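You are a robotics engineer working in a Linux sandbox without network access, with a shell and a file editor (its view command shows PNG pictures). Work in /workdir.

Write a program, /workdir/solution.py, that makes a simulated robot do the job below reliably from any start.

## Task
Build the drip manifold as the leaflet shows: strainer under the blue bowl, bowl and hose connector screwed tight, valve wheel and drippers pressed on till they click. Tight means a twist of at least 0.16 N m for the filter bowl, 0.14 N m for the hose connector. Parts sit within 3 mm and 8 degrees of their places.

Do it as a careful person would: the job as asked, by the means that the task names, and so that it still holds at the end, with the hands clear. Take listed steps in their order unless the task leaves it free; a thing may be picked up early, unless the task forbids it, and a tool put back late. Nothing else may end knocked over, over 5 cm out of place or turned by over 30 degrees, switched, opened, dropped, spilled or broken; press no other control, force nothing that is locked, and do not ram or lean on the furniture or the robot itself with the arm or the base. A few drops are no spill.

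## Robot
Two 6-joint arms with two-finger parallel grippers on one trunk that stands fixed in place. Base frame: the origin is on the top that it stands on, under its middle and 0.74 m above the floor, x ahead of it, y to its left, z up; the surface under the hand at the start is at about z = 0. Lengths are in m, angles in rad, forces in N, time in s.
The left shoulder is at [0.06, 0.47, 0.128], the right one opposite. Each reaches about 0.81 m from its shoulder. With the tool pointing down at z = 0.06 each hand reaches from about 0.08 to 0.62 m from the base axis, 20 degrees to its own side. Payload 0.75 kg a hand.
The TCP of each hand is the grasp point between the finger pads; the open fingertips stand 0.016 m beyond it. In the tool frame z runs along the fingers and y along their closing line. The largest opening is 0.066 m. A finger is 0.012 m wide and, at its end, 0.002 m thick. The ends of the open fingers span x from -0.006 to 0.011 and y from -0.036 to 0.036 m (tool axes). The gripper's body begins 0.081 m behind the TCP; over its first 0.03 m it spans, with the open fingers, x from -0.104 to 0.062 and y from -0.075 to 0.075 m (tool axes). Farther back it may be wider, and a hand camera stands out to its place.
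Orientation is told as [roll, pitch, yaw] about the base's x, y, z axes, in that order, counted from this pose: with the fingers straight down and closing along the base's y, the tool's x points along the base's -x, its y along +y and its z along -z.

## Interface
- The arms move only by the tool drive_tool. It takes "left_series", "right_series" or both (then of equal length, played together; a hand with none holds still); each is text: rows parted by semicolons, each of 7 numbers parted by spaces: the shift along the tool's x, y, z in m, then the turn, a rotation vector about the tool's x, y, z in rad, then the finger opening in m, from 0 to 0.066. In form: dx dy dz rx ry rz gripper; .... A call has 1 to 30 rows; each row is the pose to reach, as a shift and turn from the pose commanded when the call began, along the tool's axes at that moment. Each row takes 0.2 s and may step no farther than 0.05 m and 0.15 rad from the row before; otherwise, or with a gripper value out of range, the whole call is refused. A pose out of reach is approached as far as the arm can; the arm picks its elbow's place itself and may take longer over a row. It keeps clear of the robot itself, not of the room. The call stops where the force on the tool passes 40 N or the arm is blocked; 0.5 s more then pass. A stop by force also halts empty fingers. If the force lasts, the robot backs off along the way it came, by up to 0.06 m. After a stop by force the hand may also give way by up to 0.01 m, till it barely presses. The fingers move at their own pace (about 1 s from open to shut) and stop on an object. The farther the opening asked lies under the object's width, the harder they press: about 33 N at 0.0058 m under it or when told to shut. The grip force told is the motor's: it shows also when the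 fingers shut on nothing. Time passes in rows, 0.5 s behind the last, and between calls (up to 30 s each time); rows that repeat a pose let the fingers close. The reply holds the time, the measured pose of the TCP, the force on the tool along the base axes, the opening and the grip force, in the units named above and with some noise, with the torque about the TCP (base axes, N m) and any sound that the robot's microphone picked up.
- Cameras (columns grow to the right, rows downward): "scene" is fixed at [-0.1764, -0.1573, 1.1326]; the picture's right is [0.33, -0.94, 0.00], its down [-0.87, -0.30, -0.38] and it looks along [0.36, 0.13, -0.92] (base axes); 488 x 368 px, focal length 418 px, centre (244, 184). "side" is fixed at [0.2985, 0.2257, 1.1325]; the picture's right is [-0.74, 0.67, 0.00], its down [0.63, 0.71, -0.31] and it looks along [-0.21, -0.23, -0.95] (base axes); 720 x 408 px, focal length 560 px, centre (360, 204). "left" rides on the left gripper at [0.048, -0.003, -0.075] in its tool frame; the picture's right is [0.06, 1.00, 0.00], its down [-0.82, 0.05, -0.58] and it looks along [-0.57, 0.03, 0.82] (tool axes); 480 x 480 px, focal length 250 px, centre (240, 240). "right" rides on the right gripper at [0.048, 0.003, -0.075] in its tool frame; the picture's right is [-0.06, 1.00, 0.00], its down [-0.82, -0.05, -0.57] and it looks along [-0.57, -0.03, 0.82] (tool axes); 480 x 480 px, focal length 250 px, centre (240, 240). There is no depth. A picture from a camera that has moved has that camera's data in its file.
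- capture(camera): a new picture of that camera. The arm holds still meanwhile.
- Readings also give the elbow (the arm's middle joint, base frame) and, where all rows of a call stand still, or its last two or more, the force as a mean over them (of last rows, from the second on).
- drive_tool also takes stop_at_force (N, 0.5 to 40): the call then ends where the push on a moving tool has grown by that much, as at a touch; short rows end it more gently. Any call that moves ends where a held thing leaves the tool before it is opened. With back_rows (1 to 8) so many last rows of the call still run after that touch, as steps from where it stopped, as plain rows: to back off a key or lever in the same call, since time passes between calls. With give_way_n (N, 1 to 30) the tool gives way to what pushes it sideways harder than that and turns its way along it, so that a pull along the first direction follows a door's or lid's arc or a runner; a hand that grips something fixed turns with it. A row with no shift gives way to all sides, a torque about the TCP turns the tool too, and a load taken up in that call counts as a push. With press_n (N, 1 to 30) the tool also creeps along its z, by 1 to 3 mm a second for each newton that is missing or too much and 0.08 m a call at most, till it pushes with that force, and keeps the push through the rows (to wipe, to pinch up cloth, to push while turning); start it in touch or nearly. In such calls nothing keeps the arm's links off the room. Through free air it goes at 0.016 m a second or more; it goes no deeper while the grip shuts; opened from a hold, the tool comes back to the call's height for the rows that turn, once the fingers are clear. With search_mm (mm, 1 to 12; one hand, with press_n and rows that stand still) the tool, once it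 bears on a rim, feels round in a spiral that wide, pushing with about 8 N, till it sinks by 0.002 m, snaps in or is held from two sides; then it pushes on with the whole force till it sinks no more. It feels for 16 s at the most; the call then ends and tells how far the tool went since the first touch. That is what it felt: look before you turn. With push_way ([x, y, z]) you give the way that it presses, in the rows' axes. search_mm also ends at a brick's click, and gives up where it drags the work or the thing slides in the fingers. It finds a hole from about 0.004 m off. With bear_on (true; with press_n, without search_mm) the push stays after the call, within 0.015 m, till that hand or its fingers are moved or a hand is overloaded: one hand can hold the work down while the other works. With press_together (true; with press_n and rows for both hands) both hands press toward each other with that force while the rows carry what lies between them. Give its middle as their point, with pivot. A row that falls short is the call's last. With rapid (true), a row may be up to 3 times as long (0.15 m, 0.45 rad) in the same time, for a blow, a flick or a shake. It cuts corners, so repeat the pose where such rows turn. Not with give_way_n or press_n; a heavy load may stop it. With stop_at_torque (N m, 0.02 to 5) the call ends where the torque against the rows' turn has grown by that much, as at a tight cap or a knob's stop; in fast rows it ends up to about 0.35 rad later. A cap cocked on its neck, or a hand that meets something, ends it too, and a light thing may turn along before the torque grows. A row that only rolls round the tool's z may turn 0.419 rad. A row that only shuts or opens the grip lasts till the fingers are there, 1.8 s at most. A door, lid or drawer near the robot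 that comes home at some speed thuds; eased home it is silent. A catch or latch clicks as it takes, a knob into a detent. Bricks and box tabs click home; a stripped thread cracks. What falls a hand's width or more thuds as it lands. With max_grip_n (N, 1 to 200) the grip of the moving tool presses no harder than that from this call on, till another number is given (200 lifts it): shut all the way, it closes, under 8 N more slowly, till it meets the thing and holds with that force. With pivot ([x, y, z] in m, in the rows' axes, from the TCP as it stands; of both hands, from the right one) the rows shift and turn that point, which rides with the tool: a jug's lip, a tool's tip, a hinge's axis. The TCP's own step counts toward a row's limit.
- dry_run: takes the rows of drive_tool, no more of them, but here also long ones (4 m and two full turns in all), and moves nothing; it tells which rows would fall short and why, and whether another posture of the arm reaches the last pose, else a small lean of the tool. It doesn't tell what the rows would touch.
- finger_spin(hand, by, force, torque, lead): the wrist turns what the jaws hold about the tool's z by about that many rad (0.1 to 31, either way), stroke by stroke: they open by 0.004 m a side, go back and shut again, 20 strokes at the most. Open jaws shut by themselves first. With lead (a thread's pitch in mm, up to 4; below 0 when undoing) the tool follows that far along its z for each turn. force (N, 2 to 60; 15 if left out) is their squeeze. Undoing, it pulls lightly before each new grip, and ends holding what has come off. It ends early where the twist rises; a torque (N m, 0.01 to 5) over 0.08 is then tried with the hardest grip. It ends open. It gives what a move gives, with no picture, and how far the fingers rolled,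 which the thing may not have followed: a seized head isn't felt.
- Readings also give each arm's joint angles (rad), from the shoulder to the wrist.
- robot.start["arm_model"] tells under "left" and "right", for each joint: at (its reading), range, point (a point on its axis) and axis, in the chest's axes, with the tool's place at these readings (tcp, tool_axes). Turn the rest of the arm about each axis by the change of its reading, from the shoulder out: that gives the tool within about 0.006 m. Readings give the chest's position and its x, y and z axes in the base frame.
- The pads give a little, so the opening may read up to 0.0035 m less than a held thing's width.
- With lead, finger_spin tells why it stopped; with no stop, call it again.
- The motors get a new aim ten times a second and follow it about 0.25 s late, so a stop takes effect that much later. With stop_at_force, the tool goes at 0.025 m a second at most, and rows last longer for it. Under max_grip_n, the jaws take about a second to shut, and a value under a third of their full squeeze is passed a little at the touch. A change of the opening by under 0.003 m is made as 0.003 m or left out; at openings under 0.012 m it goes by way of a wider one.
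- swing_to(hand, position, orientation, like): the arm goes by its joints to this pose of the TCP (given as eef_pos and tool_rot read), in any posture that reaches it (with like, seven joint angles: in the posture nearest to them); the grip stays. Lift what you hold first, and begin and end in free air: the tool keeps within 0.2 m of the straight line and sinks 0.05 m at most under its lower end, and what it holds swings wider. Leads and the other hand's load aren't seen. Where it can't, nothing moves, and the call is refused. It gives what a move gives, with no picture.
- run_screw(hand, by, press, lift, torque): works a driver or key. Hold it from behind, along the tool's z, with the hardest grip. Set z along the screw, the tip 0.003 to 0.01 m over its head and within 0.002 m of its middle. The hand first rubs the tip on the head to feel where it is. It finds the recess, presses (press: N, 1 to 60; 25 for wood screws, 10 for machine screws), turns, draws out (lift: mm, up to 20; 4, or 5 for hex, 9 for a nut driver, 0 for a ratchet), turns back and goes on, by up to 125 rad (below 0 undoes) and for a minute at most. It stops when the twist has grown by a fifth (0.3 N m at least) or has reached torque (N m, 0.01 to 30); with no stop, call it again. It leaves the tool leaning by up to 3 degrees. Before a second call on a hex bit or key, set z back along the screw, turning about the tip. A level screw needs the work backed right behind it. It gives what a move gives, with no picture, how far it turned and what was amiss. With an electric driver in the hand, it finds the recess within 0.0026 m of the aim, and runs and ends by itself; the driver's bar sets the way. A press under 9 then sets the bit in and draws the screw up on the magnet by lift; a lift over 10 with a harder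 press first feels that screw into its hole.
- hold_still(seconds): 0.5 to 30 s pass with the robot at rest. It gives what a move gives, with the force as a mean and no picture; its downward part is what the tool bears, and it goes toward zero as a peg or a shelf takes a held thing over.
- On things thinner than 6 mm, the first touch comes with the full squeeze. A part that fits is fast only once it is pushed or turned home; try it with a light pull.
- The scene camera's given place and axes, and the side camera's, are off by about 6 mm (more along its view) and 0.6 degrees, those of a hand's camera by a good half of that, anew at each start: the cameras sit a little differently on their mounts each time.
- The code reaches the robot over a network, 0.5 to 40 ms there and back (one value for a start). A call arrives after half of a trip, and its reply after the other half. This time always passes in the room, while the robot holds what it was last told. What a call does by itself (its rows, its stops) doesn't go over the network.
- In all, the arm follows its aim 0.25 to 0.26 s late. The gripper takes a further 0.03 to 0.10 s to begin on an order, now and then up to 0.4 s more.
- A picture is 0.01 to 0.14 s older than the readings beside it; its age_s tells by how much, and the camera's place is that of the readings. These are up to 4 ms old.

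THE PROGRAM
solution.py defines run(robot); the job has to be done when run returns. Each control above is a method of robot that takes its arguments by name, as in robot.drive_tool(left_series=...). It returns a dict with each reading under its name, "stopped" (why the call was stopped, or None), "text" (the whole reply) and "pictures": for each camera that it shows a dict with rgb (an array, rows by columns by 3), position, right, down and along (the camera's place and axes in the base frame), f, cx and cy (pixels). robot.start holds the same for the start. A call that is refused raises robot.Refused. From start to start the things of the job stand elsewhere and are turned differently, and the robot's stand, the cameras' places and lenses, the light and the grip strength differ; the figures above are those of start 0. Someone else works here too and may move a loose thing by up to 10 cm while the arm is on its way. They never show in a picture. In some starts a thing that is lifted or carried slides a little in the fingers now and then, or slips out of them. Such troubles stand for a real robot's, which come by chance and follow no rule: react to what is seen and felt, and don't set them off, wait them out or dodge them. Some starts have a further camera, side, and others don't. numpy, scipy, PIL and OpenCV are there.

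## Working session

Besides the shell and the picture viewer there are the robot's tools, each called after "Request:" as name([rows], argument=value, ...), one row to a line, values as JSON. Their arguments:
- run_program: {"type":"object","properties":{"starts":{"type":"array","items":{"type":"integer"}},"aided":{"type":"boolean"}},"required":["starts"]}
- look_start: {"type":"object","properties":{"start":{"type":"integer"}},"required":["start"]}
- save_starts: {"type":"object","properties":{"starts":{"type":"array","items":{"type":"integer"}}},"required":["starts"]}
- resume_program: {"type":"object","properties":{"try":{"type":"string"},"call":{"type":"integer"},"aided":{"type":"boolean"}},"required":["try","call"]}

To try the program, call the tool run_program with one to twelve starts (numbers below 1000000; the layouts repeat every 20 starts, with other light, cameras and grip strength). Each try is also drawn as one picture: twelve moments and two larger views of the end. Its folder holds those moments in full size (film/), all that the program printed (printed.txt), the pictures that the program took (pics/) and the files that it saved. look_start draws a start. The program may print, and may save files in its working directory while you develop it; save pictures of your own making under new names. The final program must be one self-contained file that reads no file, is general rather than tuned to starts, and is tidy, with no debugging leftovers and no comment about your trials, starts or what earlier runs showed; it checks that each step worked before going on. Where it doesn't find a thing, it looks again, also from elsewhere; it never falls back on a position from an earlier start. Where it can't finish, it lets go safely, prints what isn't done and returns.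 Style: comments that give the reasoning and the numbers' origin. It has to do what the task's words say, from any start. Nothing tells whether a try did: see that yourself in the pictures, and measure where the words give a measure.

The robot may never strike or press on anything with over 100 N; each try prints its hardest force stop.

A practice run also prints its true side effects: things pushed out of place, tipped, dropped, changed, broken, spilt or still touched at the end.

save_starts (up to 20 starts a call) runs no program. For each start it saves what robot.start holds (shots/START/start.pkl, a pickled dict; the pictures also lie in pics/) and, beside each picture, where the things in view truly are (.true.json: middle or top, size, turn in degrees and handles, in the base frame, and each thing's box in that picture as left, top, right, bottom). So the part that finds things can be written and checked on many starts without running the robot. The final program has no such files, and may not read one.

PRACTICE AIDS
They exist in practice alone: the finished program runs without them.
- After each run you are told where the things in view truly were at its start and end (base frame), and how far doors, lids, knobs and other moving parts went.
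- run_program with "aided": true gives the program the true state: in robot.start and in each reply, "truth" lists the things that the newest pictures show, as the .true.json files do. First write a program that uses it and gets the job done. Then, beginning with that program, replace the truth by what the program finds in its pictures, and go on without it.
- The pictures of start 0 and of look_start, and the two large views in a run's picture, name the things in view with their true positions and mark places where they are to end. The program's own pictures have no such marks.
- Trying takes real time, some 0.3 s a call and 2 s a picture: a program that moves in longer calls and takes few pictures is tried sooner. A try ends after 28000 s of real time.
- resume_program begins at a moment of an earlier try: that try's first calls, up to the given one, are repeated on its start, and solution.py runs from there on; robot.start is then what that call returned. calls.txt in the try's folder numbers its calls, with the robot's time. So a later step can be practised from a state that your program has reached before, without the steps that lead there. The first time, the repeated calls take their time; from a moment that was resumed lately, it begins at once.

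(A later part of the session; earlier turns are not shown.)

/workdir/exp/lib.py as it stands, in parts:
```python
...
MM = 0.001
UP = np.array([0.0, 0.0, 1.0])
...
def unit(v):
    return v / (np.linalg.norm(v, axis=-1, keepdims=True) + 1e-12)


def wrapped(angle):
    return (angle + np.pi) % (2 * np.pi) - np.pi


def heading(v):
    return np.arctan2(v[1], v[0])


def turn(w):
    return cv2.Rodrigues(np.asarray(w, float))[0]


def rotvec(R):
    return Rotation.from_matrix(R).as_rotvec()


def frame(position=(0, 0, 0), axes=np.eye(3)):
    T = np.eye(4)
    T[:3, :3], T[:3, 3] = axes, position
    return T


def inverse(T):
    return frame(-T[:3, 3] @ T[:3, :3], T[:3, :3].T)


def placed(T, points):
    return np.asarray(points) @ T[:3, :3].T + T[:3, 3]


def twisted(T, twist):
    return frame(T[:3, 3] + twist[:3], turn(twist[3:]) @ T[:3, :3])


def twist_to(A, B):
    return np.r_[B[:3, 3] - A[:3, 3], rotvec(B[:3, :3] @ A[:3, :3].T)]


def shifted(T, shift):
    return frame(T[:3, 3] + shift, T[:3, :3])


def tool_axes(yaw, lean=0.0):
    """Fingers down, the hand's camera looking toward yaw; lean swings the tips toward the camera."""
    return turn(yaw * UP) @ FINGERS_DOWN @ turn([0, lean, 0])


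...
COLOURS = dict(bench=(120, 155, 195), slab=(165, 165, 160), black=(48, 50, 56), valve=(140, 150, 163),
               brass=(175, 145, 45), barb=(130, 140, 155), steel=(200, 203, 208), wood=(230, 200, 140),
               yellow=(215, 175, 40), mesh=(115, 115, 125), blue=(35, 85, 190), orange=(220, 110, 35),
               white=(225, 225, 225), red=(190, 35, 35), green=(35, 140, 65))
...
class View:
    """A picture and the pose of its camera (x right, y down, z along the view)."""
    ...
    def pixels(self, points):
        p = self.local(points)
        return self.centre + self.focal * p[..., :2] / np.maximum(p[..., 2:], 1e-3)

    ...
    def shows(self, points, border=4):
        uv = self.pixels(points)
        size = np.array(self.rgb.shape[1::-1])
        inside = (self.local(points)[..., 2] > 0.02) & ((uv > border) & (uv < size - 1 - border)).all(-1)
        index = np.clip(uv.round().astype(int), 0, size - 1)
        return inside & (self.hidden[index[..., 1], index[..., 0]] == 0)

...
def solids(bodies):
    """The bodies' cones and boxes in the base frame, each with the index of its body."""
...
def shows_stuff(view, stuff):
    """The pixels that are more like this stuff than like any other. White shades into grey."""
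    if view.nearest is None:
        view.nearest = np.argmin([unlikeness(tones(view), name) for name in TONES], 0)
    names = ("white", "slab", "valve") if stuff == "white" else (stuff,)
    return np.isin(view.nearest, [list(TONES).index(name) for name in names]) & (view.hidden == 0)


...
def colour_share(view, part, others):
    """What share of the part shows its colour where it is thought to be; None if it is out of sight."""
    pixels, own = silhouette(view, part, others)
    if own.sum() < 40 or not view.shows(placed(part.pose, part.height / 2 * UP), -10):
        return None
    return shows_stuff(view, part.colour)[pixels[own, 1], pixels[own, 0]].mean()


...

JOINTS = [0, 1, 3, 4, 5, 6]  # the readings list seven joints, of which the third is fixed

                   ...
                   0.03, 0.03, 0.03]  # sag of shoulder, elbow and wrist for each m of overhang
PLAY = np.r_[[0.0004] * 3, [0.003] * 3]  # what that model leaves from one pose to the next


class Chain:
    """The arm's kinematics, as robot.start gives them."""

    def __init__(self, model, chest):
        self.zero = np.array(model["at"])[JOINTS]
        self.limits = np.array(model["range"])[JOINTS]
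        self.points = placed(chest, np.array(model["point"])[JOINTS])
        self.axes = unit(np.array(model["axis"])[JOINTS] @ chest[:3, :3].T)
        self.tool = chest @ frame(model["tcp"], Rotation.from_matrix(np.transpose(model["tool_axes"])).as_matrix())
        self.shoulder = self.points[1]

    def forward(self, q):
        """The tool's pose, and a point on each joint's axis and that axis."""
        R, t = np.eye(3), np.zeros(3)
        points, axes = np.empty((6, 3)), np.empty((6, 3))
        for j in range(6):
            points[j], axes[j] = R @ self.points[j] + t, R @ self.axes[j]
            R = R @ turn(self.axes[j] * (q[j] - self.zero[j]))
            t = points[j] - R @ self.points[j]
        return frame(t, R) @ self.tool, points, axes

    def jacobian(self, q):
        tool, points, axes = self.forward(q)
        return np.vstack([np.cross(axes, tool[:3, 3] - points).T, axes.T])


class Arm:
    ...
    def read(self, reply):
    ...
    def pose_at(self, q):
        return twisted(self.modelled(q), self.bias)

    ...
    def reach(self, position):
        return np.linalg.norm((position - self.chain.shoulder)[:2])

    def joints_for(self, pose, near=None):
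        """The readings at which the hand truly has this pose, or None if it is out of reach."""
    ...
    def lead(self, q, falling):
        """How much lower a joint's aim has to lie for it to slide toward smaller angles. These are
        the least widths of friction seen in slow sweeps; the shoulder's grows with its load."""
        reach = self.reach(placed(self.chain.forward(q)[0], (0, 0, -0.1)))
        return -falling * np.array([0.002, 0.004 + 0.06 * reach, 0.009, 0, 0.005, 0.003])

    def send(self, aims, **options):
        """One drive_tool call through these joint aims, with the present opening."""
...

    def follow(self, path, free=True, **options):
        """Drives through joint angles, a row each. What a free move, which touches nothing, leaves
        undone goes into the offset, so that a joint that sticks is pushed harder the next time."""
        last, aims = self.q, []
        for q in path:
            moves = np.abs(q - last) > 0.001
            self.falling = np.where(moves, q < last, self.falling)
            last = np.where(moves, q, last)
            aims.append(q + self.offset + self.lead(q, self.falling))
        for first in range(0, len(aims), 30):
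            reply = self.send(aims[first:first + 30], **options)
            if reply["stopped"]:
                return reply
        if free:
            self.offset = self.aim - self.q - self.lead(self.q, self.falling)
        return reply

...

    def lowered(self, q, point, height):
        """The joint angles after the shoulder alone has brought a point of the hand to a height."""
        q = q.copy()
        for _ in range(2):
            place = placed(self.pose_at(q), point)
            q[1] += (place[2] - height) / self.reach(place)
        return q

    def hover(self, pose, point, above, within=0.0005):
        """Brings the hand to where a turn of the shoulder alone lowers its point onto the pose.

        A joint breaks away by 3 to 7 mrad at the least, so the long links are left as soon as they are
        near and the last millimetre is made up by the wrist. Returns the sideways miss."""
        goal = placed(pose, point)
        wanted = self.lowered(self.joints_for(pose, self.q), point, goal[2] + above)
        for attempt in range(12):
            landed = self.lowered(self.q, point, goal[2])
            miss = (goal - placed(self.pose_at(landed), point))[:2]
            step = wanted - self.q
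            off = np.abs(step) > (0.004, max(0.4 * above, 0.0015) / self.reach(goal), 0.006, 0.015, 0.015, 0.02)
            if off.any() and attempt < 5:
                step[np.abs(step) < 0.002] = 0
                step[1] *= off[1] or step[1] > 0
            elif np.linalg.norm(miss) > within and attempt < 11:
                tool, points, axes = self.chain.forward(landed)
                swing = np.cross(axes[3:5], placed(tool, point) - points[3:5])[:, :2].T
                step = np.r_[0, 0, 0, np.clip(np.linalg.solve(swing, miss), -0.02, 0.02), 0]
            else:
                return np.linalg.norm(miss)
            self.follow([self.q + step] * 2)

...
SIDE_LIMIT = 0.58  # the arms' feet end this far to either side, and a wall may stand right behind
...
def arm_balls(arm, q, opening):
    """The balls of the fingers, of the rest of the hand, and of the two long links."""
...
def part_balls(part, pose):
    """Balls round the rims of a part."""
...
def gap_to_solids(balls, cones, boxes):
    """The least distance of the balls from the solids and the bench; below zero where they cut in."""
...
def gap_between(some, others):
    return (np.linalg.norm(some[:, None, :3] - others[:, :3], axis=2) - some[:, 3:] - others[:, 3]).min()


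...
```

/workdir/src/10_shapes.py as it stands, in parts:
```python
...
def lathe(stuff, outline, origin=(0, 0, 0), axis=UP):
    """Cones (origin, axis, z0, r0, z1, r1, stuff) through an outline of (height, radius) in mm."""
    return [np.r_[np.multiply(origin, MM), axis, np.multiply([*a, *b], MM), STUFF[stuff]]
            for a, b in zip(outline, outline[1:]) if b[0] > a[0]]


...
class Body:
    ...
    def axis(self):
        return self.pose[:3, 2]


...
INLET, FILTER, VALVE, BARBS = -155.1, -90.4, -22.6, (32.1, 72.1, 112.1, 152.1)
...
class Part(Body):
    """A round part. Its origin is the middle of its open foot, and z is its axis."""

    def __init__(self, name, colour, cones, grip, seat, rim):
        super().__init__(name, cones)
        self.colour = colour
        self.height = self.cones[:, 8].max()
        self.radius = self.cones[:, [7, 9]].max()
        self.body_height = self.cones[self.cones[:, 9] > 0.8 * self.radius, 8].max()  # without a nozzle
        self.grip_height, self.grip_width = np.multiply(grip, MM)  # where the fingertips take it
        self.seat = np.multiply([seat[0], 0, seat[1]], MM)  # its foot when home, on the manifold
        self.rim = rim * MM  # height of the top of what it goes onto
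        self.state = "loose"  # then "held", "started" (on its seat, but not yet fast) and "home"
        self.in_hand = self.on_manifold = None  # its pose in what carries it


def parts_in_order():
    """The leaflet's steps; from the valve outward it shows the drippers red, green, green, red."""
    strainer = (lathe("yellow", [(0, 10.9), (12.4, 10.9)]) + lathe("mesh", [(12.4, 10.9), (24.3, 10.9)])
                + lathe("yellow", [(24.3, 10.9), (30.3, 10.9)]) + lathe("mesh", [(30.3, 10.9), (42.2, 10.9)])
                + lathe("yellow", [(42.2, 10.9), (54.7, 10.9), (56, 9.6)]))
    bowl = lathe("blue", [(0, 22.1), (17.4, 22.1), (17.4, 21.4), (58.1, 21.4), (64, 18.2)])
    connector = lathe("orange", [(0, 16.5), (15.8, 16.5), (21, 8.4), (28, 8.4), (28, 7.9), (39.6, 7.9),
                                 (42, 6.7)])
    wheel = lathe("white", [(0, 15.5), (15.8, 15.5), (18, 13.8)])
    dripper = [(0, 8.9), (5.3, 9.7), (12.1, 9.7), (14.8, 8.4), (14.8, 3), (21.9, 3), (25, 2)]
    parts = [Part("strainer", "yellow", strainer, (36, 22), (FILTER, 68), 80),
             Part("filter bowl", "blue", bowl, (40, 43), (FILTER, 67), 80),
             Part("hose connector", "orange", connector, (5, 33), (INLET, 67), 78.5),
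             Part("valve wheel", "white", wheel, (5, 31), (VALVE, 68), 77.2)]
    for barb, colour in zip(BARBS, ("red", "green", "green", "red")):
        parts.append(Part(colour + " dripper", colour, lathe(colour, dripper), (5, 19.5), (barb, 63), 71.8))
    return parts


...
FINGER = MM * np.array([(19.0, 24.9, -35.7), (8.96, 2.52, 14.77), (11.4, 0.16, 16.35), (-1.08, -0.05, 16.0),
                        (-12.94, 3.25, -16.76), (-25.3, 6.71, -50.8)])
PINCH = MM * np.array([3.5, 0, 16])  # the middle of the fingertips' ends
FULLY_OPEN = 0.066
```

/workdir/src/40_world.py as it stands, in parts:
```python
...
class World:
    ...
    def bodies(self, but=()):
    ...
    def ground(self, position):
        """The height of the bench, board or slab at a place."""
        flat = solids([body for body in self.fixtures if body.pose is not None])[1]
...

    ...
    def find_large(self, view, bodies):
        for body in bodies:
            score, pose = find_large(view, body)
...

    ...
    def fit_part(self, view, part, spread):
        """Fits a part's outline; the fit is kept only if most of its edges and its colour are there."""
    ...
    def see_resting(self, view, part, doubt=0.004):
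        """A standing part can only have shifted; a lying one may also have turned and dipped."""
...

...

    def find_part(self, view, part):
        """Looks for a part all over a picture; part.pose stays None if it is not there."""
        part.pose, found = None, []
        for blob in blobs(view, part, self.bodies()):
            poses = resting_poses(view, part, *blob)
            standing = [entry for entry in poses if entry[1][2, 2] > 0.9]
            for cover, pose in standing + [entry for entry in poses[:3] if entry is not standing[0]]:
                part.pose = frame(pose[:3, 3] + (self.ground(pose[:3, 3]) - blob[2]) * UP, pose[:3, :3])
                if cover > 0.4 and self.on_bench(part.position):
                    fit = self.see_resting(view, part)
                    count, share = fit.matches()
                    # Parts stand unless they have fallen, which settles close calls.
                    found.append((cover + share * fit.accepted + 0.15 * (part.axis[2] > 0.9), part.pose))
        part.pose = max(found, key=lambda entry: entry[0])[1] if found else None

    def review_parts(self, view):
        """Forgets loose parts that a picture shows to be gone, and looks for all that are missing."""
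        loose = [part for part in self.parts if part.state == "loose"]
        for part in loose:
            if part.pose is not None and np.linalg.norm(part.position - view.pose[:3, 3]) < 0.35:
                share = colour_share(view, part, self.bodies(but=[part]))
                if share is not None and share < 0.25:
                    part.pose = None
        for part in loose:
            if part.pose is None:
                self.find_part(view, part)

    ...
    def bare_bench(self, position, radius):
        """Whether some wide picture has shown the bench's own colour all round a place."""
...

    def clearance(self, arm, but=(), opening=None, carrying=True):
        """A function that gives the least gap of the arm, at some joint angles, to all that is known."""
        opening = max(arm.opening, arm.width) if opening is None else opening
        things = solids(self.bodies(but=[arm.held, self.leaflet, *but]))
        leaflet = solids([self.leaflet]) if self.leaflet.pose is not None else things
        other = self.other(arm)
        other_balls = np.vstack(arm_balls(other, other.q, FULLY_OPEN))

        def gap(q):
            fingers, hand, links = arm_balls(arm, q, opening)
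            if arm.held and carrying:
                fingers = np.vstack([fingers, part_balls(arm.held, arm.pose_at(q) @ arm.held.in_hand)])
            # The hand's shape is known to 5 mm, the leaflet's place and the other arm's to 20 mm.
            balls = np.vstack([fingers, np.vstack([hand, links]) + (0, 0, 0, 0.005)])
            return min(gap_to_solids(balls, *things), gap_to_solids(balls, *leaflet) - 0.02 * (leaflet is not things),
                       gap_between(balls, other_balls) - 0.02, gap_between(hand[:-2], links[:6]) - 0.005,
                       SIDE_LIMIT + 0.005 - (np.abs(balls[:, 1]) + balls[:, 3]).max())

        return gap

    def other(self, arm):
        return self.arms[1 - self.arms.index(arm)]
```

View /workdir/view/a.png

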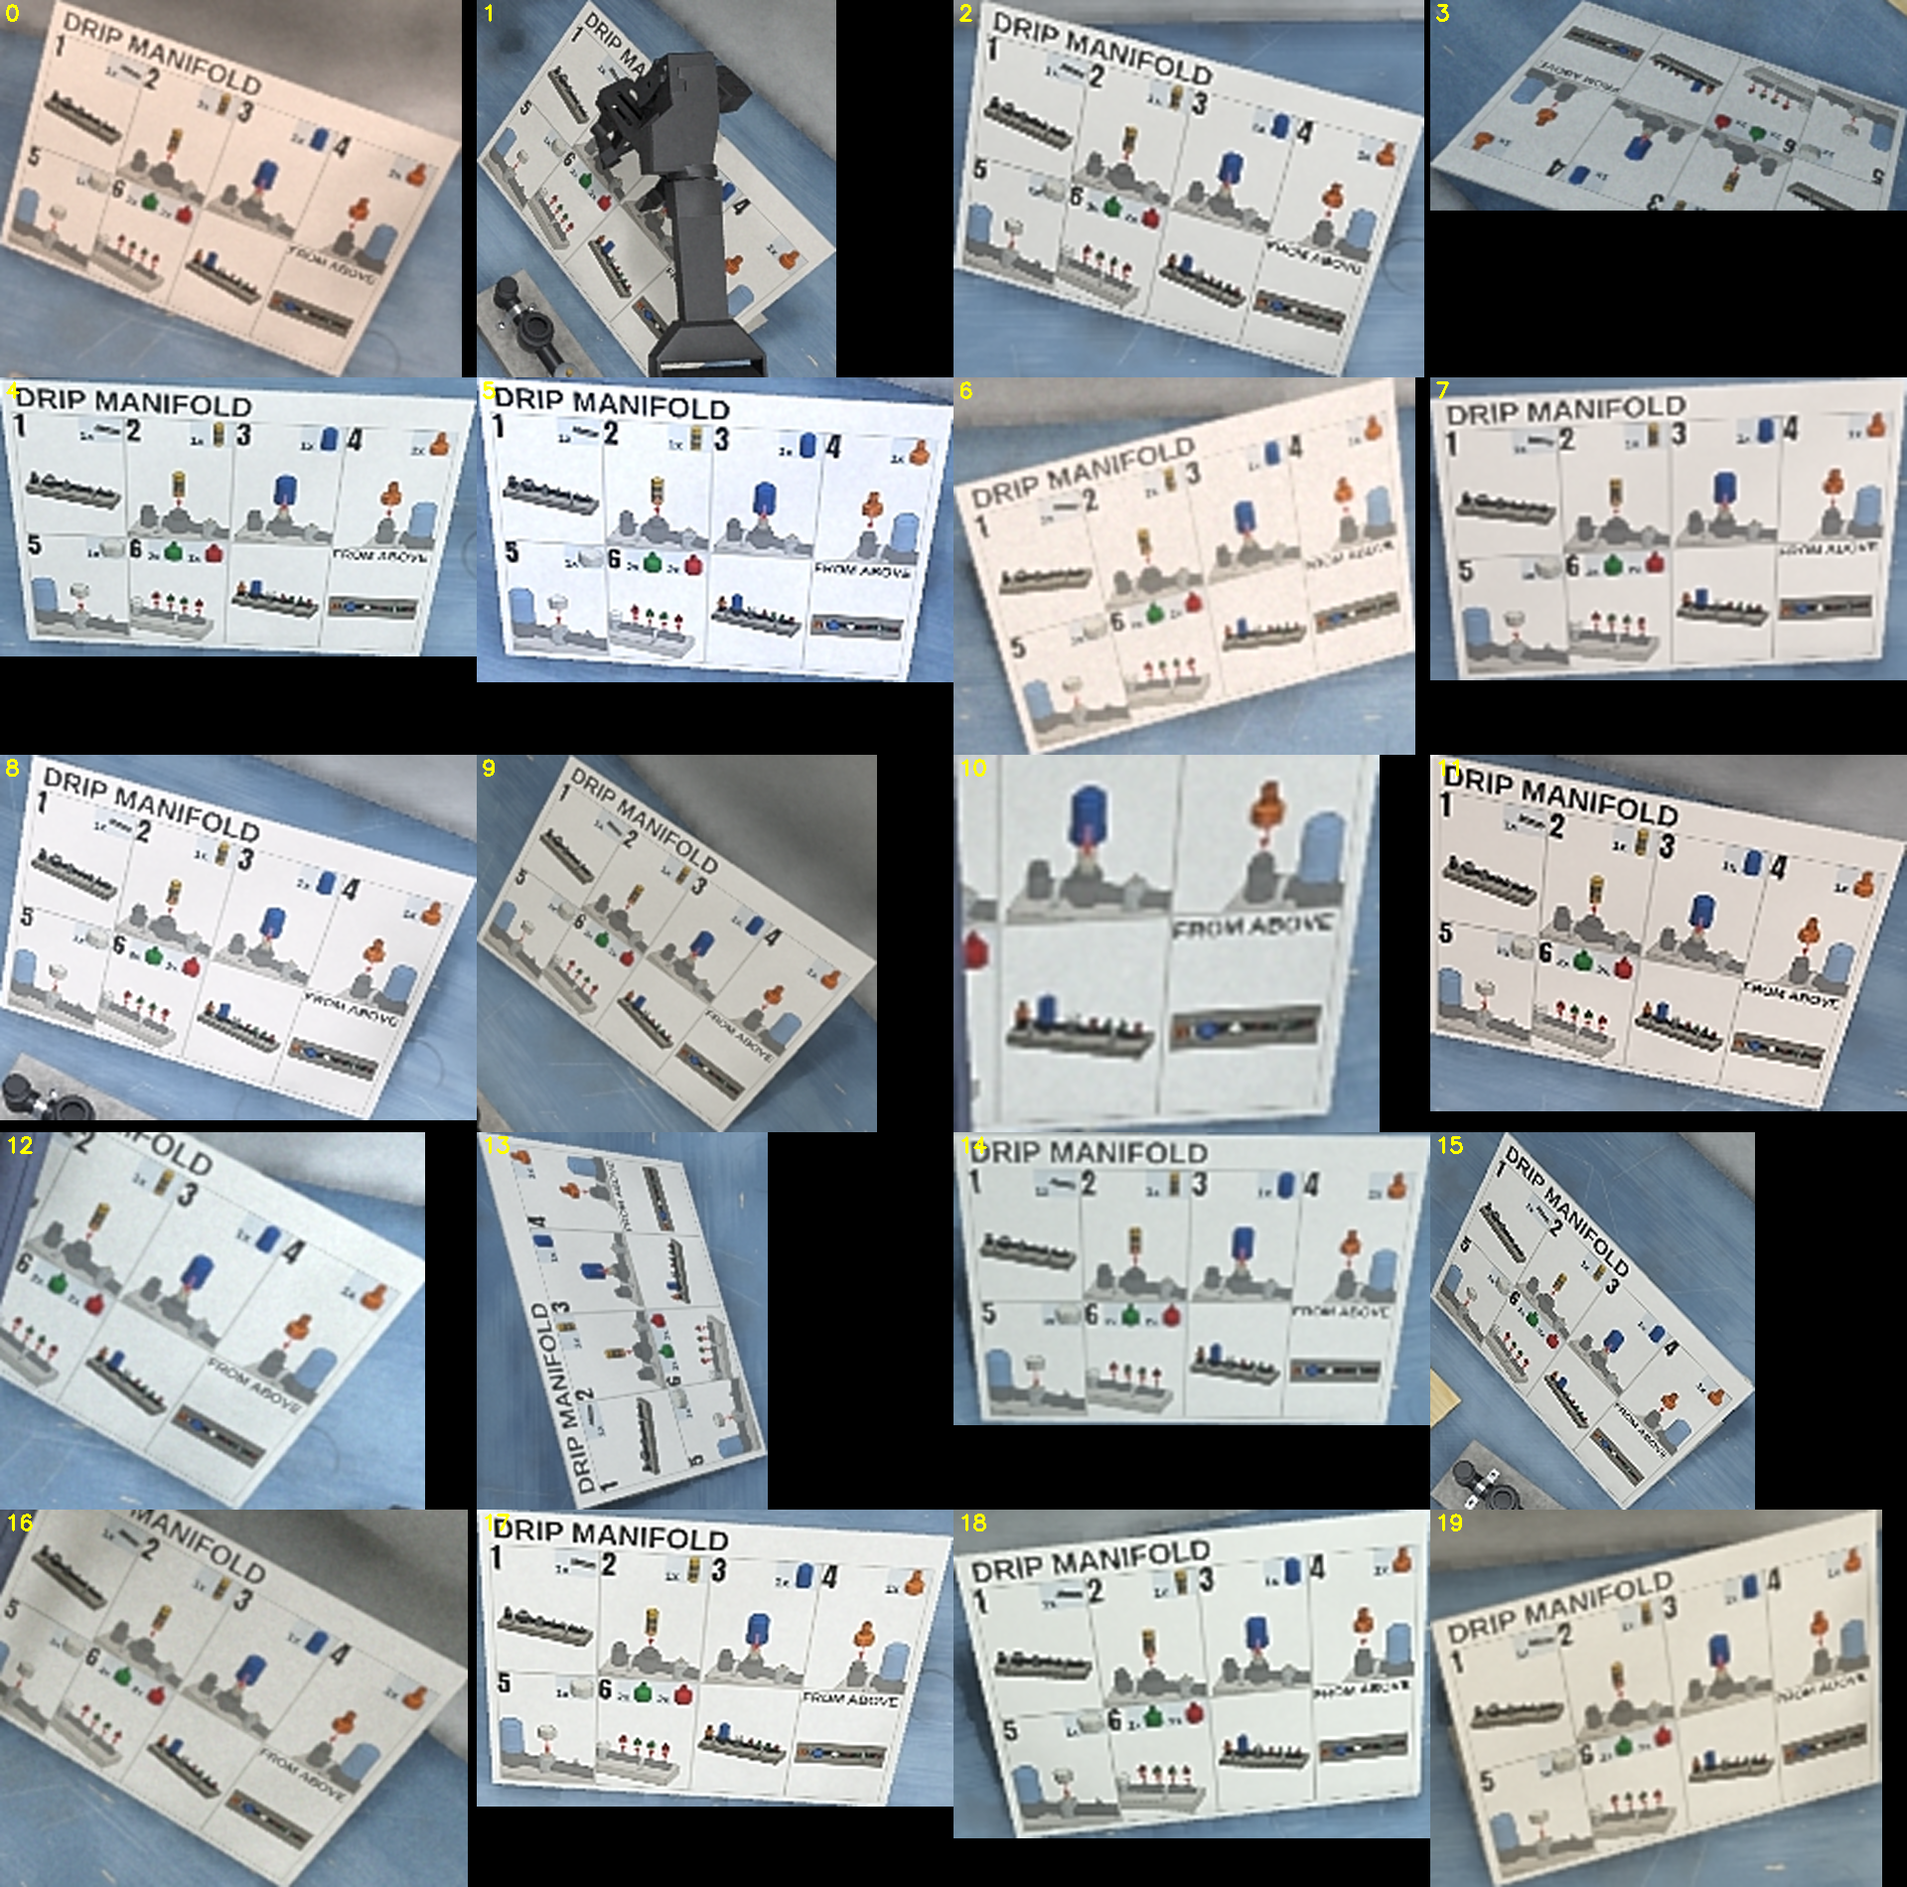

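```bash
cd /workdir && python3 - <<'E'
import re
def sub(f,a,b):
    s=open(f).read(); assert s.count(a)==1,(f,a,s.count(a)); open(f,'w').write(s.replace(a,b))
f='src/10_shapes.py'
sub(f,'''    def __init__(self, name, colour, cones, grip, seat, rim):
        super().__init__(name, cones)
        self.colour = colour
''','''    def __init__(self, name, colour, cones, grip, seat, rim, fit, tight=None):
        super().__init__(name, cones)
        self.colour = colour
        self.fit, self.tight = fit, tight  # "stand", "screw" (till so many N m) or "press"
''')
sub(f,"# where the fingertips take it","# where the pads take it")
sub(f,'''    parts = [Part("strainer", "yellow", strainer, (36, 22), (FILTER, 68), 80),
             Part("filter bowl", "blue", bowl, (40, 43), (FILTER, 67), 80),
             Part("hose connector", "orange", connector, (5, 33), (INLET, 67), 78.5),
             Part("valve wheel", "white", wheel, (5, 31), (VALVE, 68), 77.2)]''','''    parts = [Part("strainer", "yellow", strainer, (44, 22), (FILTER, 68), 80, "stand"),
             Part("filter bowl", "blue", bowl, (45, 43), (FILTER, 67), 80, "screw", 0.16),
             Part("hose connector", "orange", connector, (10, 33), (INLET, 67), 78.5, "screw", 0.14),
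             Part("valve wheel", "white", wheel, (10, 31), (VALVE, 68), 77.2, "press")]''')
sub(f,'''lathe(colour, dripper), (5, 19.5), (barb, 63), 71.8))''','''lathe(colour, dripper), (10, 19.5), (barb, 63), 71.8, "press"))''')
sub(f,'''PINCH = MM * np.array([3.5, 0, 16])  # the middle of the fingertips' ends''','''PINCH = MM * np.array([1.5, 0, 11])  # the point between the pads that is put on a part's axis''')
f='src/30_arm.py'
sub(f,'''JOINTS = [0, 1, 3, 4, 5, 6]''','''class Setback(Exception):
    """A step has not worked; the job goes on from what is seen then."""


JOINTS = [0, 1, 3, 4, 5, 6]''')
sub(f,'''PLAY = np.r_''','''STIFFNESS = np.array([310, 310, 280, 130, 130, 130])  # N m / rad, from pressing on the bench
PLAY = np.r_''')
s=open(f).read()
a=s.index('    def follow(self'); b=s.index('    def lowered(self')
s=s[:a]+'''    def follow(self, path, push=None, **options):
        """Drives through joint angles, a row each.

        Without a push the move is to touch nothing, and what it leaves undone goes into the offset, so
        that a joint that sticks is urged harder the next time. With a push (N, downward) each joint's
        aim lies beyond its place by just the torque that this takes, so that nothing pushes sideways."""
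        last, aims = self.q, [self.aim]
        for q in path:
            moves = np.abs(q - last) > 0.001
            self.falling = np.where(moves, q < last, self.falling)
            last = np.where(moves, q, last)
            aim = q + self.offset + self.lead(q, self.falling) - (push or 0) * self.chain.jacobian(q)[2] / STIFFNESS
            rows = int(self.rows_between(aims[-1], aim)) + 1
            aims += list(np.linspace(aims[-1], aim, rows + 1)[1:])
        for first in range(1, len(aims), 30):
            reply = self.send(aims[first:first + 30], **options)
            if reply["stopped"] and "stop_at_torque" not in options:
                raise Setback(reply["stopped"])
            if reply["stopped"]:
                break
        if push is None:
            self.offset = self.aim - self.q - self.lead(self.q, self.falling)
        return reply

    def rows_between(self, start, end):
        """A row may step 0.05 m and 0.15 rad; a tenth is kept in hand."""
        twist = twist_to(self.chain.forward(start)[0], self.chain.forward(end)[0])
        return max(np.linalg.norm(twist[:3]) / 0.045, np.linalg.norm(twist[3:]) / 0.135)

    def swing(self, start, end):
        """Rows from one set of joint angles to another, easing in and out."""
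        marks = np.linspace(start, end, 5)
        rows = int(np.ceil(1.7 * sum(map(self.rows_between, marks, marks[1:])))) + 1
        return start + np.outer(eased(rows), end - start)

    def glide(self, pose, step=0.025, **options):
        """Drives along the straight line to a pose."""
        start, path = self.pose, [self.q]
        twist = twist_to(start, pose)
        for u in eased(int(1.5 * max(np.linalg.norm(twist[:3]) / step, np.linalg.norm(twist[3:]) / 0.1)) + 1):
            path.append(self.joints_for(twisted(start, u * twist), path[-1]))
            if path[-1] is None:
                raise Setback("the place is out of reach")
        return self.follow(path[1:], **options)

'''+s[b:]
s=s.replace('''class Chain:''','''def eased(rows):
    """Shares of a way that start and end gently; the last is held for a row, to come to rest."""
    u = np.minimum(np.arange(1, rows + 2) / rows, 1)
    return u * u * (3 - 2 * u)


class Chain:''')
s=s.replace('''        wanted = self.lowered(self.joints_for(pose, self.q), point, goal[2] + above)
''','''        wanted = self.joints_for(pose, self.q)
        if wanted is None:
            raise Setback("the place is out of reach")
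        wanted = self.lowered(wanted, point, goal[2] + above)
''')
open(f,'w').write(s)
f='src/40_world.py'
sub(f,'''        """Forgets loose parts that a picture shows to be gone, and looks for all that are missing."""
        loose = [part for part in self.parts if part.state == "loose"]
        for part in loose:
            if part.pose is not None and np.linalg.norm(part.position - view.pose[:3, 3]) < 0.35:
                share = colour_share(view, part, self.bodies(but=[part]))
                if share is not None and share < 0.25:
                    part.pose = None
''','''        """Checks on the loose parts that a picture should show, and looks for all that are missing."""
        loose = [part for part in self.parts if part.state == "loose"]
        for part in loose:
            if part.pose is not None and np.linalg.norm(part.position - view.pose[:3, 3]) < 0.35:
                if not self.see_resting(view, part).accepted:
                    share = colour_share(view, part, self.bodies(but=[part]))
                    if share is not None and share < 0.25:
                        part.pose = None
''')
sub(f,'''    def find_part(self, view, part):''','''    def see_seated(self, view, part):
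        """On its seat a part may stand higher or lower, and a little aslant."""
        self.bodies()
        fit = self.fit_part(view, part, np.eye(6)[:, :5] * (0.0007, 0.0007, 0.003, 0.03, 0.03))
        part.on_manifold = inverse(self.manifold.pose) @ part.pose
        return fit

    def find_part(self, view, part):''')
E
cat > src/45_plans.py <<'E'


# ----------------------------------------------------------------------------------------------
# Plans: which hand takes a part, how, where it puts it, and by which way it goes there.
# ----------------------------------------------------------------------------------------------

YAWS = np.arange(24) * np.pi / 12
LEANS = (0, 0.15, -0.15, 0.3, -0.3, 0.45, -0.45, 0.6, -0.6, 0.7, -0.7, -0.8)
FAR = 0.55  # an upright hand reaches 0.58 m from its shoulder, and still has to rise there
STRETCHED = 0.6  # least bend of the elbow


def standing(part):
    return part.axis[2] > 0.8


def slant(in_hand):
    """The angle between the fingers and the axis of what they hold."""
    return np.arccos(np.clip(-in_hand[2, 2], -1, 1))


def approach_opening(part):
    return min(FULLY_OPEN, part.grip_width + 0.022)


def raised(arm, q, height):
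    """Joint angles for the hand straight above or, at the end of its reach, lifted by the shoulder."""
    pose = arm.pose_at(q)
    if pose[2, 3] >= height:
        return q
    above = arm.joints_for(shifted(pose, (height - pose[2, 3]) * UP), q)
    return above if above is not None and above[2] > STRETCHED else arm.lowered(q, (0, 0, 0), height)


class Planner:
    def __init__(self, world):
        self.world = world

    def route(self, arm, goal):
        """The legs of the lowest way up, across and down that keeps 20 mm clear, but for near its ends."""
        gap = self.world.clearance(arm)
        ends = [(arm.pose_at(q)[:3, 3], gap(q) - 0.002) for q in (arm.q, goal)]

        def shortfall(q):
            place = arm.pose_at(q)[:3, 3]
            return min(0.02, *(room + 0.15 * np.linalg.norm(place - end) for end, room in ends)) - gap(q)

        found = []
        for aside in ([], [arm.joints_for(self.lookout(arm))]):
            for height in (0, 0.1, 0.13, 0.16, 0.2, 0.25, 0.31):
                stops = [arm.q, raised(arm, arm.q, height), *aside, raised(arm, goal, height), goal]
                legs = [arm.swing(a, b) for a, b in zip(stops, stops[1:]) if a is not b]
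                found.append((max(map(shortfall, np.vstack(legs))), legs))
                if found[-1][0] <= 0:
                    return legs
        worst, legs = min(found, key=lambda entry: entry[0])
        if worst > 0.01:
            raise Setback("there is no clear way")
        return legs

    def lookout(self, arm):
        """Where a hand waits: above the leaflet's top, with its own half of the work in view."""
        side = np.sign(arm.chain.shoulder[1])
        return frame((0.17, 0.28 * side, 0.3), tool_axes(-side * np.pi / 2, 0.3))

    def choose(self, arm, options, gap):
        """The best of some (awkwardness, pose) as (cost, pose), or None. A pose is judged just above
        its place, where the ground no longer counts, and higher up, where the hand comes from."""
        best = None
        for cost, pose in sorted(options, key=lambda entry: entry[0]):
            if best and cost >= best[0]:
                break
            low = arm.joints_for(shifted(pose, 0.01 * UP))
            high = None if low is None else arm.joints_for(shifted(pose, 0.06 * UP), low)
            if high is not None and high[2] > STRETCHED:
                room = min(gap(low), gap(high))
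                cost += 150 * max(0.011 - room, 0)
                if room > 0.003 and not (best and cost >= best[0]):
                    best = cost, pose
        return best

    def askew(self, arm, pose):
        """A hand is handiest with its camera looking away from the shoulder, over the other things."""
        return 0.2 * abs(wrapped(heading(pose[:3, 1]) - np.pi / 2 - heading(pose[:3, 3] - arm.chain.shoulder)))

    def grip_pose(self, part, axes):
        """The pads on the part's grip, or as near as leaves 3.5 mm under the fingertips' corners."""
        pose = frame(placed(part.pose, part.grip_height * UP) - axes @ PINCH, axes)
        lowest = placed(pose, FINGER[2:4])[:, 2].min() - self.world.ground(pose[:3, 3])
        return shifted(pose, max(0.0035 - lowest, 0) * UP)

    def grip(self, arm, part, upright=False):
        """How to take a part: upright, or else so that it comes as near to that as can be."""
        yaws = YAWS if abs(part.axis[2]) > 0.8 else heading(part.axis) + np.array([0, np.pi])
        options = []
        for lean in LEANS[:1] if upright else LEANS:
            for yaw in yaws:
                pose = self.grip_pose(part, tool_axes(yaw, lean))
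                options.append((self.askew(arm, pose) + 2 * slant(inverse(pose) @ part.pose), pose))
        return self.choose(arm, options, self.world.clearance(arm, [part], approach_opening(part), alone=True))

    def placing(self, arm, part, in_hand, position, axes=np.eye(3), but=()):
        """How to hold the hand so that a part rests at a position, turned any way about the upright."""
        poses = [frame(position, turn(yaw * UP) @ axes) @ inverse(in_hand) for yaw in YAWS]
        gap = self.world.clearance(arm, [part, *but], part.grip_width + 0.014, carrying=False, alone=True)
        return self.choose(arm, [(self.askew(arm, pose), pose) for pose in poses], gap)

    def seat(self, part):
        return placed(self.world.manifold.pose, part.seat)

    def fitters(self, part):
        """The arms that can work at a part's seat, the nearer first."""
        arms = sorted(self.world.arms, key=lambda arm: arm.reach(self.seat(part)))
        return arms[:1] + [arm for arm in arms[1:] if arm.reach(self.seat(part)) < FAR - 0.02]

    def spots(self, part):
        """Free places on the bench, with room for a part and the fingers round it."""
        things = solids(self.world.bodies(but=[part]))
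        for position in np.mgrid[0.02:0.45:0.015, -0.42:0.43:0.015, 0:1].reshape(3, -1).T:
            if max(arm.reach(position) for arm in self.world.arms) < 0.9:
                yield position, things

    def relay(self, arm, part, in_hand):
        """Where to put a part down so that a hand that can fit it takes it upright, or nearer to that:
        (position, pose of the hand), or None. One that is held upside down is laid on its side."""
        fitter = self.fitters(part)[0]
        grid = np.mgrid[0.02:0.45:0.015, -0.42:0.43:0.015, 0:1].reshape(3, -1).T
        reaches = np.array([[each.reach(spot) for each in (arm, fitter)] for spot in grid])
        cost = np.abs(reaches - 0.35).max(1) + 0.3 * np.linalg.norm(grid[:, :2] - arm.pose[:2, 3], axis=1) * (arm is fitter)
        things = solids(self.world.bodies(but=[part]))
        axes, lift = np.eye(3), 0
        if slant(in_hand) > 2:
            across = unit(np.cross(in_hand[2, :3], UP))
            axes, lift = turn(np.pi / 2 * across), part.radius
        before, found = part.pose, []
        for i in np.argsort(cost):
            spot, room = grid[i], part.radius + 0.015
            if reaches[i].max() > FAR + 0.01 or len(found) > 5:
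                continue
            if gap_to_solids(np.r_[spot + room * UP, room][None], *things) < -1e-6 or not self.world.bare_bench(spot, room):
                continue
            part.pose = frame(spot + lift * UP, axes)
            put = self.placing(arm, part, in_hand, part.position, axes)
            take = put and self.grip(fitter, part, upright=not lift)
            if take:
                found.append((put[0] + take[0] + 5 * cost[i], part.position, put[1]))
        part.pose = before
        return min(found, key=lambda entry: entry[0])[1:] if found else None

    def fetch(self, part):
        """The arm that takes a loose part next, and its pose."""
        if standing(part):
            for arm in self.fitters(part):
                grip = arm.reach(part.position) < FAR + 0.02 and self.grip(arm, part, upright=True)
                if grip and grip[0] < 1.2:
                    return arm, grip[1]
        grips = [(grip[0] + arm.reach(part.position), arm, grip[1])
                 for arm in self.world.arms for grip in [self.grip(arm, part)] if grip]
        if not grips:
            raise Setback("no hand can get at it")
        return min(grips, key=lambda entry: entry[0])[1:]
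E
python3 - <<'E'
def sub(f,a,b):
    s=open(f).read(); assert s.count(a)==1,(f,a,s.count(a)); open(f,'w').write(s.replace(a,b))
f='/workdir/src/45_plans.py'
s=open(f).read(); a=s.index('    def spots('); b=s.index('    def relay('); open(f,'w').write(s[:a]+s[b:])
f='/workdir/src/40_world.py'
sub(f,"opening=None, carrying=True):","opening=None, carrying=True, alone=False):")
sub(f,'''other_balls = np.vstack(arm_balls(other, other.q, FULLY_OPEN))''','''other_balls = np.vstack(arm_balls(other, other.q, FULLY_OPEN)) + (0, 0, 9 * alone, 0)''')
E
cat src/[0-9]*.py exp/dbg.py > exp/lib.py
cat > exp/t6.py <<'E'
import sys; sys.path.insert(0,'/workdir/exp')
from lib import *
import json
np.set_printoptions(suppress=True,linewidth=220,formatter={'float':lambda x:f'{x:4.0f}'})
def desc(arm,pose,w,part,op):
    q=arm.joints_for(shifted(pose,0.01*UP)); g=w.clearance(arm,[part],op,False,True)(q)
    yaw=np.degrees(wrapped(heading(pose[:3,1])-np.pi/2-heading(pose[:3,3]-arm.chain.shoulder)))
    lean=np.degrees(np.arcsin(-pose[2,0]))
    return f'{arm.side[0]}{arm.reach(pose[:3,3])*100:.0f}/{yaw:.0f}/{lean:.0f}/g{g*1000:.0f}'
for s in map(int,sys.argv[1:]) if sys.argv[1:] else range(20):
    d=pickle.load(open(f'shots/{s}/start.pkl','rb'))
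    TT=[t for f in ('scene','side','left','right') for t in json.load(open(f'shots/{s}/pics/000_{f}.true.json'))['things']]
    TT=list({(t['name'],tuple(t['centre'])):t for t in TT}.values())
    class R: pass
    r=R(); r.start=d; w=World(r); t0=time.time(); P=Planner(w)
    v=View(d['pictures']['scene']); w.find_large(v,[w.manifold,w.board,w.leaflet])
    w.wide_views=[(x,shows_stuff(x,'bench')) for x in (v,View(d['pictures']['side']))]
    for t in TT:
        if t['name']=='drip manifold': w.manifold.pose=frame([*t['centre'][:2],0],turn(np.radians(t['yaw'])*UP))
        for p in w.parts:
            if p.name==t['name'] and p.pose is None: p.pose=frame([*t['centre'][:2],t['foot_top_z'][0]]); break
    print('layout',s)
    sup=min(w.arms,key=lambda a:a.reach(w.board.position))
    parts=w.parts[:4]+sorted(w.parts[4:],key=lambda p:-sup.reach(p.position) if p.pose is not None else 0)
    for p in parts:
        if p.pose is None: print('  ',p.name,'unknown'); continue
        out=f'   {p.name:15s}'
        try:
            for k in range(3):
                arm,pose=P.fetch(p); out+=' take '+desc(arm,pose,w,p,approach_opening(p)); ih=inverse(pose)@p.pose
                if arm in P.fitters(p) and slant(ih)<0.1:
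                    b=P.placing(arm,p,ih,P.seat(p)); out+=' seat '+(desc(arm,b[1],w,p,p.grip_width+0.014) if b else 'NONE'); break
                b=P.relay(arm,p,ih)
                if b is None: out+=' NO RELAY'; break
                p.pose=b[1]@ih; out+=f' put {b[0][:2]*1000} '+desc(arm,b[1],w,p,p.grip_width+0.014)
        except Setback as e: out+=f' SETBACK {e}'
        p.on_manifold=frame(p.seat); print(out)
    print('   time',round(time.time()-t0,1))
E
python3 exp/t6.py 0 1 10
```

```text
layout 0
   strainer        take l27/-3/-0/g20 put [  95    0] l47/56/-0/g11 take r47/-56/-0/g11 seat r40/1/-0/g19
   filter bowl     take l21/3/-17/g20 put [  95    0] l47/100/-17/g11 take r47/-56/-0/g11 seat r40/1/-0/g17
   hose connector  take l34/1/-0/g4 seat l51/1/-0/g7
   valve wheel     take l37/1/-0/g4 NO RELAY
   green dripper   take l31/0/-0/g4 NO RELAY
   green dripper   take l26/-1/-0/g4 NO RELAY
   red dripper     take l22/-2/-17/g3 NO RELAY
   red dripper     take l16/-140/26/g4 NO RELAY
   time 105.2
layout 1
   strainer        take l24/6/-9/g20 put [  65  -75] l54/-165/-9/g5 take r40/1/-0/g11 seat r42/-3/0/g18
   filter bowl     take l17/2/-26/g20 NO RELAY
   hose connector  take l31/-6/-0/g4 seat l47/5/-0/g12
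   valve wheel     take l35/38/-0/g4 NO RELAY
   green dripper   take l30/-6/-0/g4 NO RELAY
   green dripper   take l25/-4/-0/g4 NO RELAY
   red dripper     take l20/-2/-17/g3 NO RELAY
   red dripper     take l15/138/26/g4 NO RELAY
   time 46.0
layout 10
   strainer        take r23/-4/-17/g20 put [  95    0] r47/-100/-17/g11 take l47/56/-0/g11 seat l44/-0/0/g17
   filter bowl     take r16/0/-34/g20 put [ 275   30] r54/-141/-34/g11 take l49/4/-0/g8 seat l44/-0/0/g17
   hose connector  take r30/-6/-0/g4 seat r47/-1/-0/g12
   valve wheel     take r36/6/-0/g4 NO RELAY
   green dripper   take r30/-6/-0/g4 NO RELAY
   green dripper   take r26/-1/-0/g4 NO RELAY
   red dripper     take r22/5/-9/g4 NO RELAY
   red dripper     take r18/-1/-17/g3 NO RELAY
   time 90.0
```

```bash
cd /workdir && python3 - <<'E'
def sub(f,a,b):
    s=open(f).read(); assert s.count(a)==1,(f,a,s.count(a)); open(f,'w').write(s.replace(a,b))
f='/workdir/src/40_world.py'
s=open(f).read(); a=s.index('    def clearance('); b=s.index('    def other(')
s=s[:a]+'''    def clearance(self, arm, but=(), opening=None, carrying=True, alone=False):
        """A function that gives the least gap of the arm, at some joint angles, to all that is known;
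        alone leaves out the other arm, which will have made way."""
        opening = max(arm.opening, arm.width) if opening is None else opening
        bodies = self.bodies(but=[arm.held, *but])
        cones, boxes = solids(bodies)
        # The hand's shape is known to 5 mm, the leaflet's place and the other arm's to 20 mm.
        boxes = [(R, middle, half + 0.02 * (bodies[i] is self.leaflet), stuff, i) for R, middle, half, stuff, i in boxes]
        other = self.other(arm)
        other_balls = np.vstack(arm_balls(other, other.q, FULLY_OPEN))

        def gap(q):
            fingers, hand, links = arm_balls(arm, q, opening)
            if arm.held and carrying:
                fingers = np.vstack([fingers, part_balls(arm.held, arm.pose_at(q) @ arm.held.in_hand)])
            balls = np.vstack([fingers, np.vstack([hand, links]) + (0, 0, 0, 0.005)])
            return min(gap_to_solids(balls, cones, boxes), 1 if alone else gap_between(balls, other_balls) - 0.02,
                       gap_between(hand[:-2], links[:6]) - 0.005,
                       SIDE_LIMIT + 0.005 - (np.abs(balls[:, 1]) + balls[:, 3]).max())

        return gap

'''+s[b:]
open(f,'w').write(s)
sub('src/00_head.py','''    return Rotation.from_matrix(R).as_rotvec()
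''','''    sine = (R - R.T)[(2, 0, 1), (1, 2, 0)] / 2
    angle = np.arctan2(np.linalg.norm(sine), (np.trace(R) - 1) / 2)
    return angle * unit(sine) if angle < 3 else Rotation.from_matrix(R).as_rotvec()
''')
E
cat src/[0-9]*.py exp/dbg.py > exp/lib.py; python3 -m cProfile -s tottime exp/t6.py 0 1 10 | head -60
```

```text
layout 0
   strainer        take l27/-3/-0/g20 put [  95    0] l47/56/-0/g11 take r47/-56/-0/g11 seat r40/1/-0/g19
   filter bowl     take l21/3/-17/g20 put [  95    0] l47/100/-17/g11 take r47/-56/-0/g11 seat r40/1/-0/g17
   hose connector  take l34/1/-0/g15 seat l51/1/-0/g7
   valve wheel     take l37/16/-0/g15 put [  95   30] l44/-34/-0/g8 take r50/-26/-0/g4 seat r34/3/-0/g18
   green dripper   take l31/0/-0/g15 put [  95   30] l44/-34/-0/g8 take r50/-26/-0/g4 seat NONE
   green dripper   take l26/-1/-0/g15 put [  95   30] l44/-34/-0/g8 take r50/-26/-0/g4 seat NONE
   red dripper     take l22/-2/-17/g14 put [  95   30] l44/85/-17/g11 take r50/-26/-0/g4 seat NONE
   red dripper     take l17/-4/-26/g14 put [  95   30] l44/130/-26/g12 take r50/-26/-0/g4 seat r28/5/-0/g16
   time 61.7
layout 1
   strainer        take l24/6/-9/g20 put [  65  -75] l54/-165/-9/g5 take r40/1/-0/g11 seat r42/-3/0/g18
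   filter bowl     take l17/2/-26/g20 NO RELAY
   hose connector  take l31/-6/-0/g15 seat l47/5/-0/g12
   valve wheel     take l35/38/-0/g15 NO RELAY
   green dripper   take l30/-6/-0/g15 NO RELAY
   green dripper   take l25/-4/-9/g15 NO RELAY
   red dripper     take l20/-2/-17/g14 NO RELAY
   red dripper     take l16/2/-26/g14 NO RELAY
   time 38.0
layout 10
   strainer        take r23/-4/-17/g20 put [  95    0] r47/-100/-17/g11 take l47/56/-0/g11 seat l44/-0/0/g17
   filter bowl     take r16/0/-34/g20 put [ 275   30] r54/-141/-34/g11 take l49/4/-0/g8 seat l44/-0/0/g17
   hose connector  take r30/-6/-0/g15 seat r47/-1/-0/g12
   valve wheel     take r36/6/-0/g15 put [ 260    0] r51/-37/-0/g3 take l51/7/-0/g3 seat l37/-3/-0/g18
   green dripper   take r30/-6/-0/g15 put [  95  -15] r46/124/-0/g6 take l49/-64/-0/g5 seat NONE
   green dripper   take r26/-1/-0/g15 put [  95  -15] r46/124/-0/g6 take l49/-64/-0/g5 seat l29/6/-0/g15
   red dripper     take r22/5/-9/g15 put [ 260    0] r51/-142/-9/g7 take r51/38/17/g9 put [ 275   15] r53/9/17/g9 take l50/5/-0/g4 seat NONE
   red dripper     take r18/-1/-17/g14 put [ 260    0] r51/-142/-17/g10 take r51/38/17/g9 put [ 275   15] r53/9/17/g9 take l50/5/-0/g4 seat l32/-6/0/g16
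   time 117.2
         155429724 function calls (155415008 primitive calls) in 217.574 seconds

   Ordered by: internal time

   ncalls  tottime  percall  cumtime  percall filename:lineno(function)
   992430   48.962    0.000   98.828    0.000 lib.py:689(forward)
  7079350   40.696    0.000   40.696    0.000 {Rodrigues}
   883431    8.555    0.000   11.934    0.000 _index_tricks_impl.py:344(__getitem__)
  4182626    7.437    0.000   10.277    0.000 _twodim_base_impl.py:176(eye)
   610217    7.428    0.000   26.417    0.000 numeric.py:1556(cross)
  3661332    6.679    0.000   10.439    0.000 numeric.py:1420(normalize_axis_tuple)
  2110341    6.617    0.000    6.617    0.000 {method 'reduce' of 'numpy.ufunc' objects}
  7079350    5.940    0.000   48.232    0.000 lib.py:27(turn)
   266291    5.830    0.000    9.350    0.000 _linalg.py:2442(lstsq)
   343890    5.605    0.000  107.836    0.000 lib.py:736(modelled)
  1830651    4.778    0.000   17.259    0.000 numeric.py:1482(moveaxis)
    40844    4.645    0.000   14.055    0.000 lib.py:925(gap_to_solids)
  1031712    4.379    0.000   13.625    0.000 lib.py:51(twisted)
  2846202    4.013    0.000   11.541    0.000 lib.py:37(frame)
   305526    3.432    0.000    9.139    0.000 lib.py:31(rotvec)
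   970542    3.335    0.000    5.529    0.000 _linalg.py:2623(norm)
    44951    2.320    0.000  168.250    0.004 lib.py:756(joints_for)
 10538245    2.291    0.000    2.291    0.000 {built-in method numpy.asarray}
  5218436    2.185    0.000    2.185    0.000 {built-in method numpy.zeros}
    20736    1.875    0.000    3.244    0.000 lib.py:265(cast)
 10801147    1.720    0.000    1.792    0.000 {built-in method builtins.isinstance}
   602612    1.592    0.000    1.917    0.000 lib.py:47(placed)
13944717/13943403    1.525    0.000    1.525    0.000 {built-in method builtins.len}
   245064    1.426    0.000    5.138    0.000 lib.py:927(outside)
  7322664    1.344    0.000    1.928    0.000 numeric.py:1469(<genexpr>)
```

```bash
cd /workdir && cat > exp/t7.py <<'E'
import sys; sys.path.insert(0,'/workdir/exp')
from lib import *
import json
ims=[]; WS={}
for s in range(20):
    d=pickle.load(open(f'shots/{s}/start.pkl','rb'))
    TT=[t for f in ('scene','side','left','right') for t in json.load(open(f'shots/{s}/pics/000_{f}.true.json'))['things']]
    TT=list({(t['name'],tuple(t['centre'])):t for t in TT}.values())
    class R: pass
    r=R(); r.start=d; w=World(r)
    v=View(d['pictures']['scene']); w.find_large(v,[w.manifold,w.board,w.leaflet])
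    w.wide_views=[(x,shows_stuff(x,'bench')) for x in (v,View(d['pictures']['side']))]
    for t in TT:
        if t['name']=='drip manifold': w.manifold.pose=frame([*t['centre'][:2],0],turn(np.radians(t['yaw'])*UP))
        for p in w.parts:
            if p.name==t['name'] and p.pose is None: p.pose=frame([*t['centre'][:2],t['foot_top_z'][0]]); break
    WS[s]=[b.pose for b in (w.manifold,w.board,w.leaflet,*w.parts)]
    K=600; X,Y=np.mgrid[0.42:-0.08:-1/K,0.4:-0.4:-1/K]; P=np.dstack([X,Y,0*X]).reshape(-1,3)
    im=np.zeros((len(P),3),np.uint8)
    for view,mask in w.wide_views:
        seen=view.shows(P); u,vv=view.pixels(P[seen]).round().astype(int).T; im[np.nonzero(seen)[0][mask[vv,u]]]=(120,70,40)
    im=im.reshape(*X.shape,3).copy()
    px=lambda p:(int((0.4-p[1])*K),int((0.42-p[0])*K))
    for b,c in ((w.manifold,(200,200,200)),(w.board,(80,200,230)),(w.leaflet,(255,255,255))):
        m,h,_=b.boxes[0]; pts=placed(b.pose,m+h*np.array([(1,1,1),(1,-1,1),(-1,-1,1),(-1,1,1)]))
        cv2.polylines(im,[np.array([px(p) for p in pts])],True,c,1)
    for p in w.parts:
        if p.pose is not None: cv2.circle(im,px(p.position),int(p.radius*K),COLOURS[p.colour][::-1],-1)
        cv2.circle(im,px(placed(w.manifold.pose,p.seat)),int(p.radius*K),COLOURS[p.colour][::-1],1)
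    cv2.circle(im,px((0,0)),int(.054*K),(0,0,255),1)
    for a in w.arms: cv2.circle(im,px(a.chain.shoulder),int(.55*K),(0,255,0),1)
    cv2.putText(im,str(s),(5,20),0,0.7,(0,255,255),2); ims.append(im)
pickle.dump(WS,open('exp/layouts.pkl','wb'))
cv2.imwrite('view/a.png',np.vstack([np.hstack(ims[i*4:i*4+4]) for i in range(5)]))
E
python3 exp/t7.py
```

```text
(no output)
```

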